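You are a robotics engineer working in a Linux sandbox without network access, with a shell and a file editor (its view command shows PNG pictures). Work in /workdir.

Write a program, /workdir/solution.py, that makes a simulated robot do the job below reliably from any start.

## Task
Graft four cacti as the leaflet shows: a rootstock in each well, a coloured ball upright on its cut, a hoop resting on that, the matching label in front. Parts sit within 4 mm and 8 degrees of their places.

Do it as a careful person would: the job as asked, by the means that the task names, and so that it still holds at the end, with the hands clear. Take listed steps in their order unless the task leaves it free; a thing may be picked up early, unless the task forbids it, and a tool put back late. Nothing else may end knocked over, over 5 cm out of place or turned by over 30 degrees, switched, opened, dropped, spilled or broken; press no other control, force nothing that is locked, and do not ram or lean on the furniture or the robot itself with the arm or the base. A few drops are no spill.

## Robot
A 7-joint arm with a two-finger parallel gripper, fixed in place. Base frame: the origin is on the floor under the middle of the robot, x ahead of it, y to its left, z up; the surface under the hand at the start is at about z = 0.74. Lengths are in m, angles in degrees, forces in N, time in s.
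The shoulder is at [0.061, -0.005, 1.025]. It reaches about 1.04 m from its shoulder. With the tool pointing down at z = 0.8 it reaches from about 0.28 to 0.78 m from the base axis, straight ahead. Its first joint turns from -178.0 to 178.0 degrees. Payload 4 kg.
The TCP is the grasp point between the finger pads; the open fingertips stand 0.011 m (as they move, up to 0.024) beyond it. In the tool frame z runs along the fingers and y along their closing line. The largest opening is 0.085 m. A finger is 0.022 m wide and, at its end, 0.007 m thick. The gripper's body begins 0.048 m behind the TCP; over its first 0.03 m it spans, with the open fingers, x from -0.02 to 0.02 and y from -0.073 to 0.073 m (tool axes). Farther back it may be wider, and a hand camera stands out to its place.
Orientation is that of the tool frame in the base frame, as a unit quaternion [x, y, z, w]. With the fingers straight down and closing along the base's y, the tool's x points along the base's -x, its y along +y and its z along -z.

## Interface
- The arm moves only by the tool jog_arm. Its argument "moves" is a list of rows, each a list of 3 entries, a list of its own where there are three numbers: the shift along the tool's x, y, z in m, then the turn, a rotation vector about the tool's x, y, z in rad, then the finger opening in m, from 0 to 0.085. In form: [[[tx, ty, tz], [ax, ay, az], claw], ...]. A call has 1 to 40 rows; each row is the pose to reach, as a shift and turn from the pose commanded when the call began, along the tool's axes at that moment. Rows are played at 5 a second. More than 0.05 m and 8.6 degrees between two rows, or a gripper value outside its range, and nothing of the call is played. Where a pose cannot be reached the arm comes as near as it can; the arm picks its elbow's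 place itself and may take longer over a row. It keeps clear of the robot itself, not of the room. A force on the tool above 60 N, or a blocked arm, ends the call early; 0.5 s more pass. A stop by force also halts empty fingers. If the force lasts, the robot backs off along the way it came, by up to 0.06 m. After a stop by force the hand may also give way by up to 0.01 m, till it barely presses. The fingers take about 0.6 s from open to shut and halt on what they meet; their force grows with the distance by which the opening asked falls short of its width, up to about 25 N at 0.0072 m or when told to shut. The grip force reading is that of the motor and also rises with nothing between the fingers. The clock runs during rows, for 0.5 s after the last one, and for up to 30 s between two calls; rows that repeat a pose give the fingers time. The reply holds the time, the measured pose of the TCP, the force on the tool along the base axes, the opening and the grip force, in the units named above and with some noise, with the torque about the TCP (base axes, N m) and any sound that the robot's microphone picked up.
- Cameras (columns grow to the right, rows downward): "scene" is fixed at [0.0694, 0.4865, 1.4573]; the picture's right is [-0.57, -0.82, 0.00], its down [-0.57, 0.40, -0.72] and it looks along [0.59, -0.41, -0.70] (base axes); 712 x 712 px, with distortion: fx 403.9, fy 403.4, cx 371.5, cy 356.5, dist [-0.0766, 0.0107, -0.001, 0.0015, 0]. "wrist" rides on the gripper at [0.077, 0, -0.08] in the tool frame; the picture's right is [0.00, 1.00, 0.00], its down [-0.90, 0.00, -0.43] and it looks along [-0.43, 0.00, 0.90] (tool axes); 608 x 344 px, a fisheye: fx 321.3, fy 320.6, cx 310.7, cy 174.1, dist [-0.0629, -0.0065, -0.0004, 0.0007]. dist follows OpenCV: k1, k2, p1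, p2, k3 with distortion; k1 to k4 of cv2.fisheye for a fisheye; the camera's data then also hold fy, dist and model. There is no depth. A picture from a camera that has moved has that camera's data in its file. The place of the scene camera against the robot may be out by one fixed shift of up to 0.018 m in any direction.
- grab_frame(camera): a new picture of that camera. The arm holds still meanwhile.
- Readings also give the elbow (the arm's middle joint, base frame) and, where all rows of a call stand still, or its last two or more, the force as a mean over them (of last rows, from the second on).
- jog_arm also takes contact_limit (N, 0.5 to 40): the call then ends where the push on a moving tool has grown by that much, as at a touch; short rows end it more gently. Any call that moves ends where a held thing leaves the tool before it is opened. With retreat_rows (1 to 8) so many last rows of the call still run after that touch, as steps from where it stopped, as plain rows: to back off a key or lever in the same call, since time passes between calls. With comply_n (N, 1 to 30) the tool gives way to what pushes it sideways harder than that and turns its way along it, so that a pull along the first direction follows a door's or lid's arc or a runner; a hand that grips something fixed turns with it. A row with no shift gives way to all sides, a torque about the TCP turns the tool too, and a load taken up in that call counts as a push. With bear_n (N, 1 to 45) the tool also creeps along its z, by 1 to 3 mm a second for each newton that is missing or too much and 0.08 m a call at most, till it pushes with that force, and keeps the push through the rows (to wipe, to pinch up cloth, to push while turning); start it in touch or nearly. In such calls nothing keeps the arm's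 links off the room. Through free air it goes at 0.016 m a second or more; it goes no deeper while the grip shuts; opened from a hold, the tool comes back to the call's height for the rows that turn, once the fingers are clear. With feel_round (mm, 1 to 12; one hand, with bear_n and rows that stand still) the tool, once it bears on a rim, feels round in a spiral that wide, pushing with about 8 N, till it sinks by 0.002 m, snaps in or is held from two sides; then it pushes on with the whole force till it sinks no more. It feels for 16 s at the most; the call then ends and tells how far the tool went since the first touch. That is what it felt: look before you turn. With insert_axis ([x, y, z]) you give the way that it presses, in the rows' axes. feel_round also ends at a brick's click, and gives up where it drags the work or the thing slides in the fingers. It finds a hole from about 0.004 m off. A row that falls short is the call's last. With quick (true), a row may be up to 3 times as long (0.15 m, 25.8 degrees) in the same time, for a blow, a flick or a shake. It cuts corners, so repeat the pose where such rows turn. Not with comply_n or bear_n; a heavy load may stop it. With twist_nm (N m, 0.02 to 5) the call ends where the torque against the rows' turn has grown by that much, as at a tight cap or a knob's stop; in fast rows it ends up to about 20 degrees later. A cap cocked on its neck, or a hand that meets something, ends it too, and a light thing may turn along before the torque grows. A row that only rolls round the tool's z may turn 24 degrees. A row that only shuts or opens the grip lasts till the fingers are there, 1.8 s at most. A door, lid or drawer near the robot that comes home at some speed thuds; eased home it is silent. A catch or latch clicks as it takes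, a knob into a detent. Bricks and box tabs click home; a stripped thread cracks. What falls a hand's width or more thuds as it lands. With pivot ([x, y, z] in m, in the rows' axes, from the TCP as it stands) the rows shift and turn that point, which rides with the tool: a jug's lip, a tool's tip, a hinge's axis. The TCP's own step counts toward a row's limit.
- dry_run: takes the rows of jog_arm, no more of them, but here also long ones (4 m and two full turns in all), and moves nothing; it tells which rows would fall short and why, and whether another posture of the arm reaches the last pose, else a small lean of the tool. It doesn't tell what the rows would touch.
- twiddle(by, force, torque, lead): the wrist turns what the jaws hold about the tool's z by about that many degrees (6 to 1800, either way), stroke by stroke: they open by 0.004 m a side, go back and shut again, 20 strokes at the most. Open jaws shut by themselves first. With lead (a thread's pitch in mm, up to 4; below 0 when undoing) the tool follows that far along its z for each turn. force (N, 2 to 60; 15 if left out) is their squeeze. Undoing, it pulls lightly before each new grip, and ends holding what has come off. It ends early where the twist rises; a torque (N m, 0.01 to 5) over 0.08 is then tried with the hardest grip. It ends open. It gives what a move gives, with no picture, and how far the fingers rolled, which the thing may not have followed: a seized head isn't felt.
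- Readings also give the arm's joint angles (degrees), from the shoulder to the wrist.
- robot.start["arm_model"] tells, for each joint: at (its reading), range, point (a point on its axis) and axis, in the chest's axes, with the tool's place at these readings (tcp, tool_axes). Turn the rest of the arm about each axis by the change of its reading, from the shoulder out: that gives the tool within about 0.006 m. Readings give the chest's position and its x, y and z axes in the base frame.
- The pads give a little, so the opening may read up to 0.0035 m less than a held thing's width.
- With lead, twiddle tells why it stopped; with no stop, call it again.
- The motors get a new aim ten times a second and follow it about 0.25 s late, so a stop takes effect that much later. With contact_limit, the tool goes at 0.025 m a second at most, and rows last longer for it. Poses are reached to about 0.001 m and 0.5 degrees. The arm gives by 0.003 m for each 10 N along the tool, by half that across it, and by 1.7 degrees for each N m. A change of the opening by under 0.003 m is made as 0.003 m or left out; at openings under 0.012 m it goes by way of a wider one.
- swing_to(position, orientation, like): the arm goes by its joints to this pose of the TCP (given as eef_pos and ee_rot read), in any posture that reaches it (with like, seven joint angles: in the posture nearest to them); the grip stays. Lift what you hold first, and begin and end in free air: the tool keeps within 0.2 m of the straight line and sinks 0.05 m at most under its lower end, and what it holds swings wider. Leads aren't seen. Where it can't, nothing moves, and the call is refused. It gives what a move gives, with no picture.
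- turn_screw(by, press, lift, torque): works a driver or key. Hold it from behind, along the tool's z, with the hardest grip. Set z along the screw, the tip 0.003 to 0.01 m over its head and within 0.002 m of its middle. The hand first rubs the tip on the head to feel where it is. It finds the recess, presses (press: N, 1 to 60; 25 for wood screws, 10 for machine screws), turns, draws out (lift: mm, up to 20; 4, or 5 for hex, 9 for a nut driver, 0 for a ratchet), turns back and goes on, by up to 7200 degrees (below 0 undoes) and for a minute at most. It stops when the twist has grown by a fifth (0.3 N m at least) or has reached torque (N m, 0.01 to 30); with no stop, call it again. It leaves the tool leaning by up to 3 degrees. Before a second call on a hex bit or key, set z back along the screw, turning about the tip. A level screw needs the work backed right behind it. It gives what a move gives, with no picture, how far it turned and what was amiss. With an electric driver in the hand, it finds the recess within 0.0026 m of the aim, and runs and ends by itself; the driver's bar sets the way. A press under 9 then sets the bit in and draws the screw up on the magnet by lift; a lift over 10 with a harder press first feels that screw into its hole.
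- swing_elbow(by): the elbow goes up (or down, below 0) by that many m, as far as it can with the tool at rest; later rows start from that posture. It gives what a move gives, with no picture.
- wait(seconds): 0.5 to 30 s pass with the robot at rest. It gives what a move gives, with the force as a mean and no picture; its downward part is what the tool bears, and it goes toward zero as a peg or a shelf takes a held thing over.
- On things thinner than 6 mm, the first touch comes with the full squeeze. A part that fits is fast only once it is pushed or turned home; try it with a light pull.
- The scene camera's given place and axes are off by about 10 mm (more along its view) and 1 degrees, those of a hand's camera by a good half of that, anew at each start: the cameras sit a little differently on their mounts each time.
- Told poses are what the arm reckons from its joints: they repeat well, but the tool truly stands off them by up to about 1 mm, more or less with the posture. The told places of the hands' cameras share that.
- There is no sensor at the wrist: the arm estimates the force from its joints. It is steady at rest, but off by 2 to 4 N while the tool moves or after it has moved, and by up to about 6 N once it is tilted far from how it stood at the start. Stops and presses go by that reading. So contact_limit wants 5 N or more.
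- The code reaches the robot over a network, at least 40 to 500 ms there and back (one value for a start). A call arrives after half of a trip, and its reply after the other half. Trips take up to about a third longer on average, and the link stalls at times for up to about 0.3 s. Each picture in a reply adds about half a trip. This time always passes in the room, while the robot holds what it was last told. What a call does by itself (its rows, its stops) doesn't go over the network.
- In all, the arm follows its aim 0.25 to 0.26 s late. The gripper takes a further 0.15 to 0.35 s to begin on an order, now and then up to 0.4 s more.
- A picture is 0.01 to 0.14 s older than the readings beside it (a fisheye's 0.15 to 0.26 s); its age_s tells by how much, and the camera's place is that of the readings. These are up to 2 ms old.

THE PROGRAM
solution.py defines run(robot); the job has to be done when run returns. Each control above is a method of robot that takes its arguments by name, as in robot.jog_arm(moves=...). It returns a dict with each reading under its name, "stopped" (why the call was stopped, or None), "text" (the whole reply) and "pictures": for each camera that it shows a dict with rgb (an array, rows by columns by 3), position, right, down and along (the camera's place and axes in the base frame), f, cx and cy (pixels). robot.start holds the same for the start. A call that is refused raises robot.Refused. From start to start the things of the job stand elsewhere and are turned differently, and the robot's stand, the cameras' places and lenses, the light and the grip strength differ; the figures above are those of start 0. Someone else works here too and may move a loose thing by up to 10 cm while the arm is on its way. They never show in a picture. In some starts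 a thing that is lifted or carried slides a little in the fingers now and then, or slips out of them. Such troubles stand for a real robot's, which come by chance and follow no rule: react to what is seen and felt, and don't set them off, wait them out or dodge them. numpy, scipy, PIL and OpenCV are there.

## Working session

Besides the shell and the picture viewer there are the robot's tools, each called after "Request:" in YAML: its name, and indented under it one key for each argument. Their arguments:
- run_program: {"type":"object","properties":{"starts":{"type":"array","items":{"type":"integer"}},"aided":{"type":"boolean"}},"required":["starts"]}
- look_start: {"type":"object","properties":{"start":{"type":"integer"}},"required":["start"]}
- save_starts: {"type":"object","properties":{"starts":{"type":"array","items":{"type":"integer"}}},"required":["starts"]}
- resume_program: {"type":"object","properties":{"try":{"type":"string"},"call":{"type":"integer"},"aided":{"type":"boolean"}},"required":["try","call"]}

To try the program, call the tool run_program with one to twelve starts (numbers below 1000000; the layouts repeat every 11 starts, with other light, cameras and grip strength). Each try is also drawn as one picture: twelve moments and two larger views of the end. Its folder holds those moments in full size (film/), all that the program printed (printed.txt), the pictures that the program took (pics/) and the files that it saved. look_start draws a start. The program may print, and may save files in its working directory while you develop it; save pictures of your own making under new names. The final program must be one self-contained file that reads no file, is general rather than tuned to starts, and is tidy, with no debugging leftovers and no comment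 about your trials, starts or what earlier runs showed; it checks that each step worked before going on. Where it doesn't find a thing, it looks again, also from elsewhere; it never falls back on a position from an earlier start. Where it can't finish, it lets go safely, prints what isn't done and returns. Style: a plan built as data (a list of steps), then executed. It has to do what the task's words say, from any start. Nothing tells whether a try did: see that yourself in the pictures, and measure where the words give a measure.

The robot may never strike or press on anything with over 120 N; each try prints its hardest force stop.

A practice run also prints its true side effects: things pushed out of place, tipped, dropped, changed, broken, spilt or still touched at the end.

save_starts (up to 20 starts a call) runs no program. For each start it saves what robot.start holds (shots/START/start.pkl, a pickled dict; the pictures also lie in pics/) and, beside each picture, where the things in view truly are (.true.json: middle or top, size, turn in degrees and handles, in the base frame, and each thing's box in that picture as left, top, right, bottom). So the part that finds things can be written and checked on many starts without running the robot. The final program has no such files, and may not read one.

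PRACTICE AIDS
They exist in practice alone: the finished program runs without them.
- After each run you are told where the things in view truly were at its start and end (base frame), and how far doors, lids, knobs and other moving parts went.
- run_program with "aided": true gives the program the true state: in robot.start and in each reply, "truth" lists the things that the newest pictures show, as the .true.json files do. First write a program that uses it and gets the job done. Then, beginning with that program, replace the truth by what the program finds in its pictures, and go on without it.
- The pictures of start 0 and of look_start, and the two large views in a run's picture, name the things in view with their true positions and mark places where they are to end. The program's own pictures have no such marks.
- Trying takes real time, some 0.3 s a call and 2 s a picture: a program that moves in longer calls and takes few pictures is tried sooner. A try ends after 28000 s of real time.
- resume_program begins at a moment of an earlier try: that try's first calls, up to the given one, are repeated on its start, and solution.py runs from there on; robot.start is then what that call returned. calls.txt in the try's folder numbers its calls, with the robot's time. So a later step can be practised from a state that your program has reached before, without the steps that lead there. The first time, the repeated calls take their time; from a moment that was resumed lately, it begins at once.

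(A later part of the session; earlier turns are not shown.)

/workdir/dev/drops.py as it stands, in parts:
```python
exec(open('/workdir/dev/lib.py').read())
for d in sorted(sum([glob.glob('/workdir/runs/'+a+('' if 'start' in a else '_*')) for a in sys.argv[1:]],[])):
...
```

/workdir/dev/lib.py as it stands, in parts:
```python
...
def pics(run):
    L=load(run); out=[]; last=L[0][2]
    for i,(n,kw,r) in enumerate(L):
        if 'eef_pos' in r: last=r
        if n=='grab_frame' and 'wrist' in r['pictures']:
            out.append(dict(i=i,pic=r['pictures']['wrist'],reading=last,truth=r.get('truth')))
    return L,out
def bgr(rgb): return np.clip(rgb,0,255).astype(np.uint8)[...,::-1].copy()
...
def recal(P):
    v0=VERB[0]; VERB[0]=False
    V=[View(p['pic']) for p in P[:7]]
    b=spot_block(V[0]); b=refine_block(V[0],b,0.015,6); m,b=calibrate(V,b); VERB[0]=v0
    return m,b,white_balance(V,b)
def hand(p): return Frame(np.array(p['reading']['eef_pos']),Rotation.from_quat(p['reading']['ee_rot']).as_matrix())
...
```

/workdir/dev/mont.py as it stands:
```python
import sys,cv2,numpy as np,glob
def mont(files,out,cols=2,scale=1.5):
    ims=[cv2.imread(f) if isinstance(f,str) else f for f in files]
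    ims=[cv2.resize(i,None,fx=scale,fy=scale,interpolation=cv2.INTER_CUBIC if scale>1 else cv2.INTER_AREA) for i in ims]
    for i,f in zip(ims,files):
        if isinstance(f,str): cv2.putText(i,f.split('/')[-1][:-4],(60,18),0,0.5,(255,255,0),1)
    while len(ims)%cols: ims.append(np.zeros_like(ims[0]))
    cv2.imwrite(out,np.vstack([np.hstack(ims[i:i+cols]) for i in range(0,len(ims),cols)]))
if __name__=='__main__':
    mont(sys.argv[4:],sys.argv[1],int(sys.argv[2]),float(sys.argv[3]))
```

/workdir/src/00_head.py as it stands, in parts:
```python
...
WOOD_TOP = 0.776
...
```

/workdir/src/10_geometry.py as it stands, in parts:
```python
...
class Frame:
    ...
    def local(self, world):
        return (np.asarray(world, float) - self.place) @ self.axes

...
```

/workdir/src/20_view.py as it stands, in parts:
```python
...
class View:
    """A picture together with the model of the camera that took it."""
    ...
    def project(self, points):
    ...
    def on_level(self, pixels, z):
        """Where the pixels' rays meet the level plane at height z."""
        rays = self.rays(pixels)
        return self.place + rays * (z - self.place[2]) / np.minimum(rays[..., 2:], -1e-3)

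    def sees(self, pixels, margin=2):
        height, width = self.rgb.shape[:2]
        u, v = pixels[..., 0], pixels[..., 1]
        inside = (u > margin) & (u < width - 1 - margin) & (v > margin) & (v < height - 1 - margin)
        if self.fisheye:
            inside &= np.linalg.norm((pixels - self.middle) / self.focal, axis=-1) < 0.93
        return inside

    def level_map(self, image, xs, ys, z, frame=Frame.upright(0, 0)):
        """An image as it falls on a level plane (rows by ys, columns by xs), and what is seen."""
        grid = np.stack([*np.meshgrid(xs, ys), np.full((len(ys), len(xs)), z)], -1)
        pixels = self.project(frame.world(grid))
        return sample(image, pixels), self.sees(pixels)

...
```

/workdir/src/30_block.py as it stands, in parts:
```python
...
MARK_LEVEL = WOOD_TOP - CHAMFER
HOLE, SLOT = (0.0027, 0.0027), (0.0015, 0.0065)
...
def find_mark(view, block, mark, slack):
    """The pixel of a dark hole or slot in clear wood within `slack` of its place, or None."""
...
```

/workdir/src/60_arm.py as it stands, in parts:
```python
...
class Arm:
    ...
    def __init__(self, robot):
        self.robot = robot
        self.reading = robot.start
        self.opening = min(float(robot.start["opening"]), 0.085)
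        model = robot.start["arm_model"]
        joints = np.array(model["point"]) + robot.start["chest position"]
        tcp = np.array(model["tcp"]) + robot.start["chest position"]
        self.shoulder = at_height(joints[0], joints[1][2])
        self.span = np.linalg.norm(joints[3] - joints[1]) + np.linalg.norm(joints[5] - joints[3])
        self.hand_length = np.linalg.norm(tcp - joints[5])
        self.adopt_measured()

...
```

View /workdir/v/m1.png

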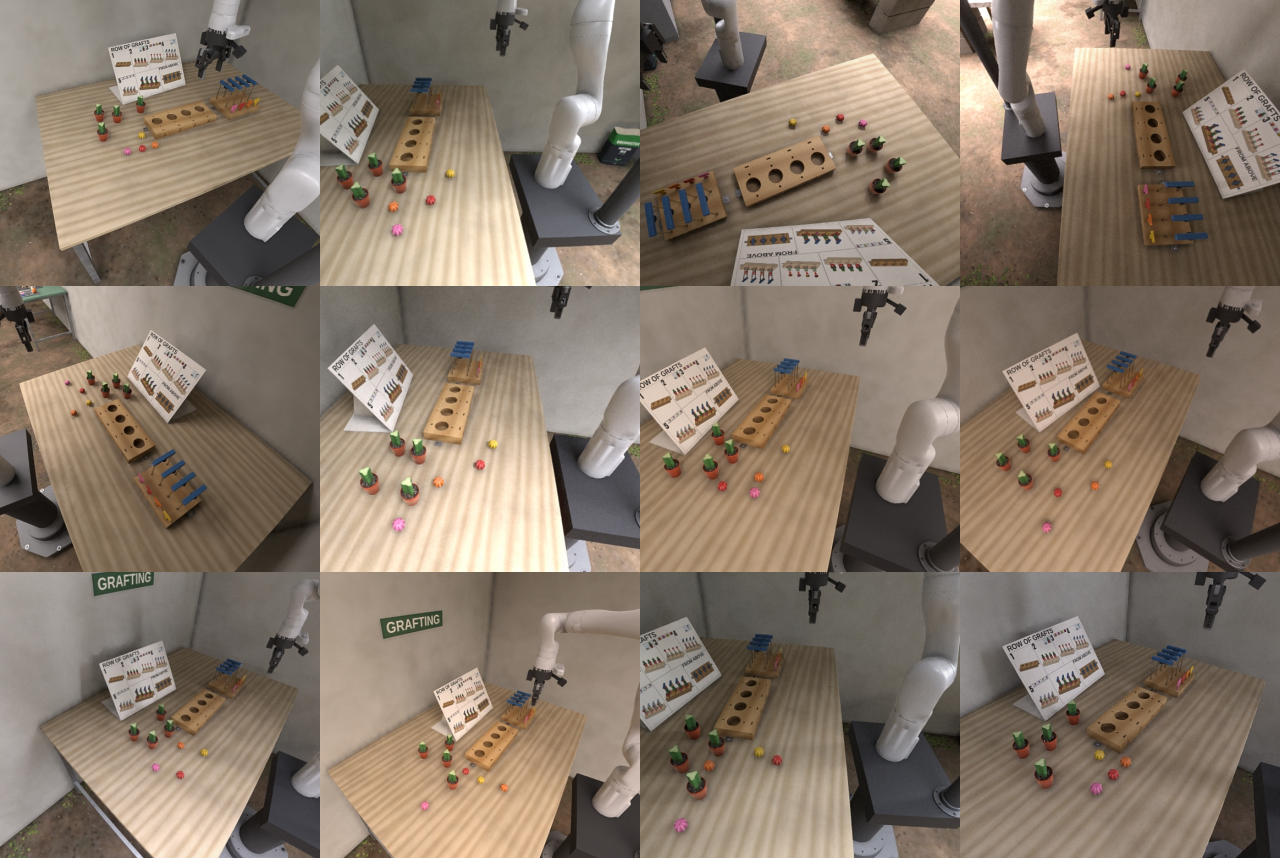

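```bash
cd /workdir && export OMP_NUM_THREADS=1 && rm -f v/m1.png && cat > dev/tmp.py <<'E'
exec(open('/workdir/dev/lib.py').read())
ims=[]
for run in ['010_start1','010_start2','011_start1','011_start7','011_start9','011_start11']:
    L,P=pics(run); m,b,g=recal(P); c=[]
    for p in P[7:]:
        v=View(p['pic'],m,g)
        for t in p['truth'] or []:
            ctr=np.array(t['centre']); px=v.project(ctr); d=np.linalg.norm(ctr-v.place)
            if v.sees(px,25) and px[1]<260 and ((t['tilt']>30 and 'root' not in t['name'] and 'hoop' not in t['name']) or ('ball' in t['name'] and .14<d<.2 and run=='011_start7' and ctr[2]<.76)): c.append((d,t['name'],t['tilt']>30,p['i'],v,px,t))
    c.sort(key=lambda x:x[0]); seen={}
    for d,n,tp,i,v,px,t in c:
        k=(n,tp); seen.setdefault(k,[])
        if len(seen[k])>=(3 if tp else 1) or any(np.linalg.norm(v.place-q)<.04 for q in seen[k]): continue
        seen[k].append(v.place)
        h=int((0.022 if 'ball' in n else 0.04)*321/d)
        im=cv2.getRectSubPix(bgr(v.rgb),(2*h,2*h),tuple(map(float,px))); im=cv2.resize(im,(150,150),interpolation=cv2.INTER_CUBIC)
        cv2.putText(im,'%s %d t%d'%(run[2]+run[9:],i,t['tilt']),(2,12),0,.4,(255,255,0)); ims.append(im)
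mont(ims,'v/m1.png',8,1)
E
python3 dev/tmp.py
```

```text
(no output)
```

View /workdir/v/m1.png

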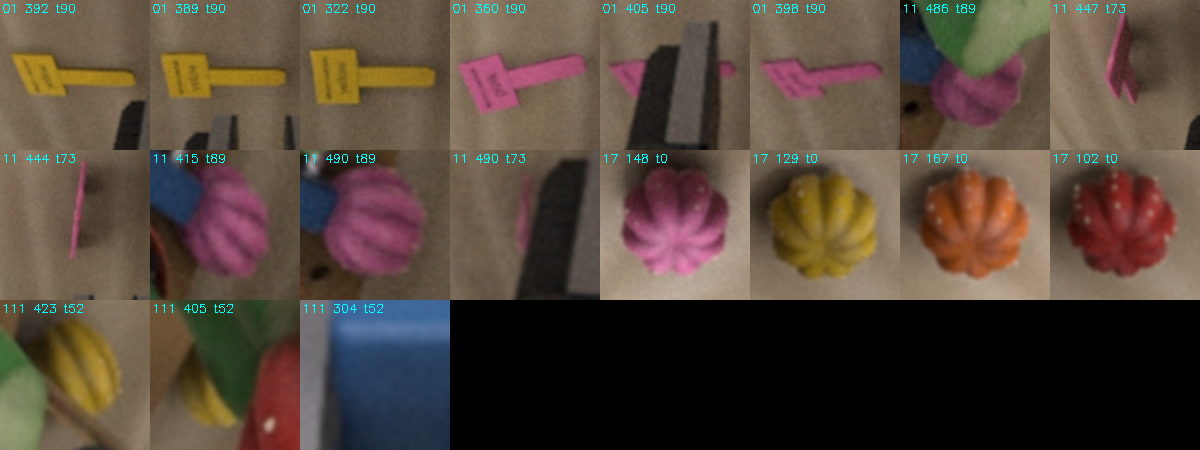

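```bash
cd /workdir && export OMP_NUM_THREADS=1 && rm -f v/m1.png && cat > dev/tmp.py <<'E'
exec(open('/workdir/dev/lib.py').read())
ims=[]
for run in ['009_start0','010_start3','010_start4','010_start5','010_start6','011_start2','011_start8','011_start10','011_start12']:
    L,P=pics(run); m,b,g=recal(P)
    R=[p for p in P if np.linalg.norm(b.local(hand(p).place)-[-.05,-.33,.96])<.005]
    v=View(R[-1]['pic'],m,g)
    res=[]
    for y in -0.337+np.array([.075,.025,-.025,-.075]):
        for x,s in ((-.085,SLOT),(.0045-.038,HOLE),(.0045+.038,HOLE)):
            px=find_mark(v,b,(x,y,s),.005)
            res.append([np.nan]*2 if px is None else (b.local(v.on_level(px,MARK_LEVEL))[:2]-[x,y])*1e3)
    print(run,np.nanmean(np.reshape(res,(4,3,2)),0).round(1).ravel(),np.isfinite(res).sum()//2)
    if len(ims)<3:
        rgb,seen=v.level_map(v.rgb,np.arange(-.14,.1,.0006),np.arange(-.5,-.14,.0006),WOOD_TOP,b); im=bgr(rgb*1.3)
        for x in np.arange(-.14,.1,.02): cv2.line(im,(int((x+.14)/.0006),0),(int((x+.14)/.0006),8),(0,255,255)); cv2.putText(im,'%d'%round(x*100),(int((x+.14)/.0006)-8,20),0,.35,(0,255,255))
        for y in np.arange(-.5,-.14,.02): cv2.line(im,(0,int((y+.5)/.0006)),(8,int((y+.5)/.0006)),(0,255,255)); cv2.putText(im,'%d'%round(y*100),(10,int((y+.5)/.0006)+4),0,.35,(0,255,255))
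        ims.append(im)
    known=[np.array(t['centre']) for t in L[0][2]['truth']]
    for p in P:
        for t in p['truth']:
            c=np.array(t['centre'])
            if (('root' in t['name'] and c[2]<.787) or ('ball' in t['name'] and c[2]<.755)) and min(np.linalg.norm(c-k) for k in known)>.008:
                print('   moved',t['name'],'seen at',p['i'],b.local(c).round(3),'hand',b.local(hand(p).place).round(3)); known.append(c)
mont(ims,'v/m1.png',3,1)
print(L[0][2]['arm_model']['range'])
E
python3 dev/tmp.py 2>&1 | grep -v -i warn
```

```text
  print(run,np.nanmean(np.reshape(res,(4,3,2)),0).round(1).ravel(),np.isfinite(res).sum()//2)
009_start0 [-1.6  1.7 -2.5  3.  -4.5  3. ] 10
   moved potted rootstock seen at 29 [-0.027  0.347  0.785] hand [0.02  0.377 0.87 ]
010_start3 [-2.3  1.7 -2.9  1.5 -4.2  2.5] 8
010_start4 [ nan  nan -3.5  2.1  nan  nan] 4
010_start5 [-1.1  2.1 -2.1  2.2 -3.9  2.4] 11
010_start6 [-1.8  2.  -2.7  2.  -4.4  1.9] 11
011_start2 [-1.8  2.2 -2.8  2.3 -4.6  2.6] 9
011_start8 [-1.7  3.4 -2.6  1.9 -4.4  1.7] 9
   moved yellow cactus ball seen at 121 [-0.133  0.315  0.753] hand [-0.162  0.222  0.81 ]
011_start10 [-2.3  2.2 -3.   2.4 -4.4  1.8] 9
011_start12 [-2.1  1.9 -2.8  2.1 -4.2  2.1] 11
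   moved potted rootstock seen at 22 [-0.047  0.204  0.785] hand [-0.     0.242  0.87 ]
[[-175.0, 175.0], [-126.0, 126.0], [-175.0, 175.0], [2.0, 145.0], [-175.0, 175.0], [-117.0, 117.0], [-175.0, 175.0]]
```

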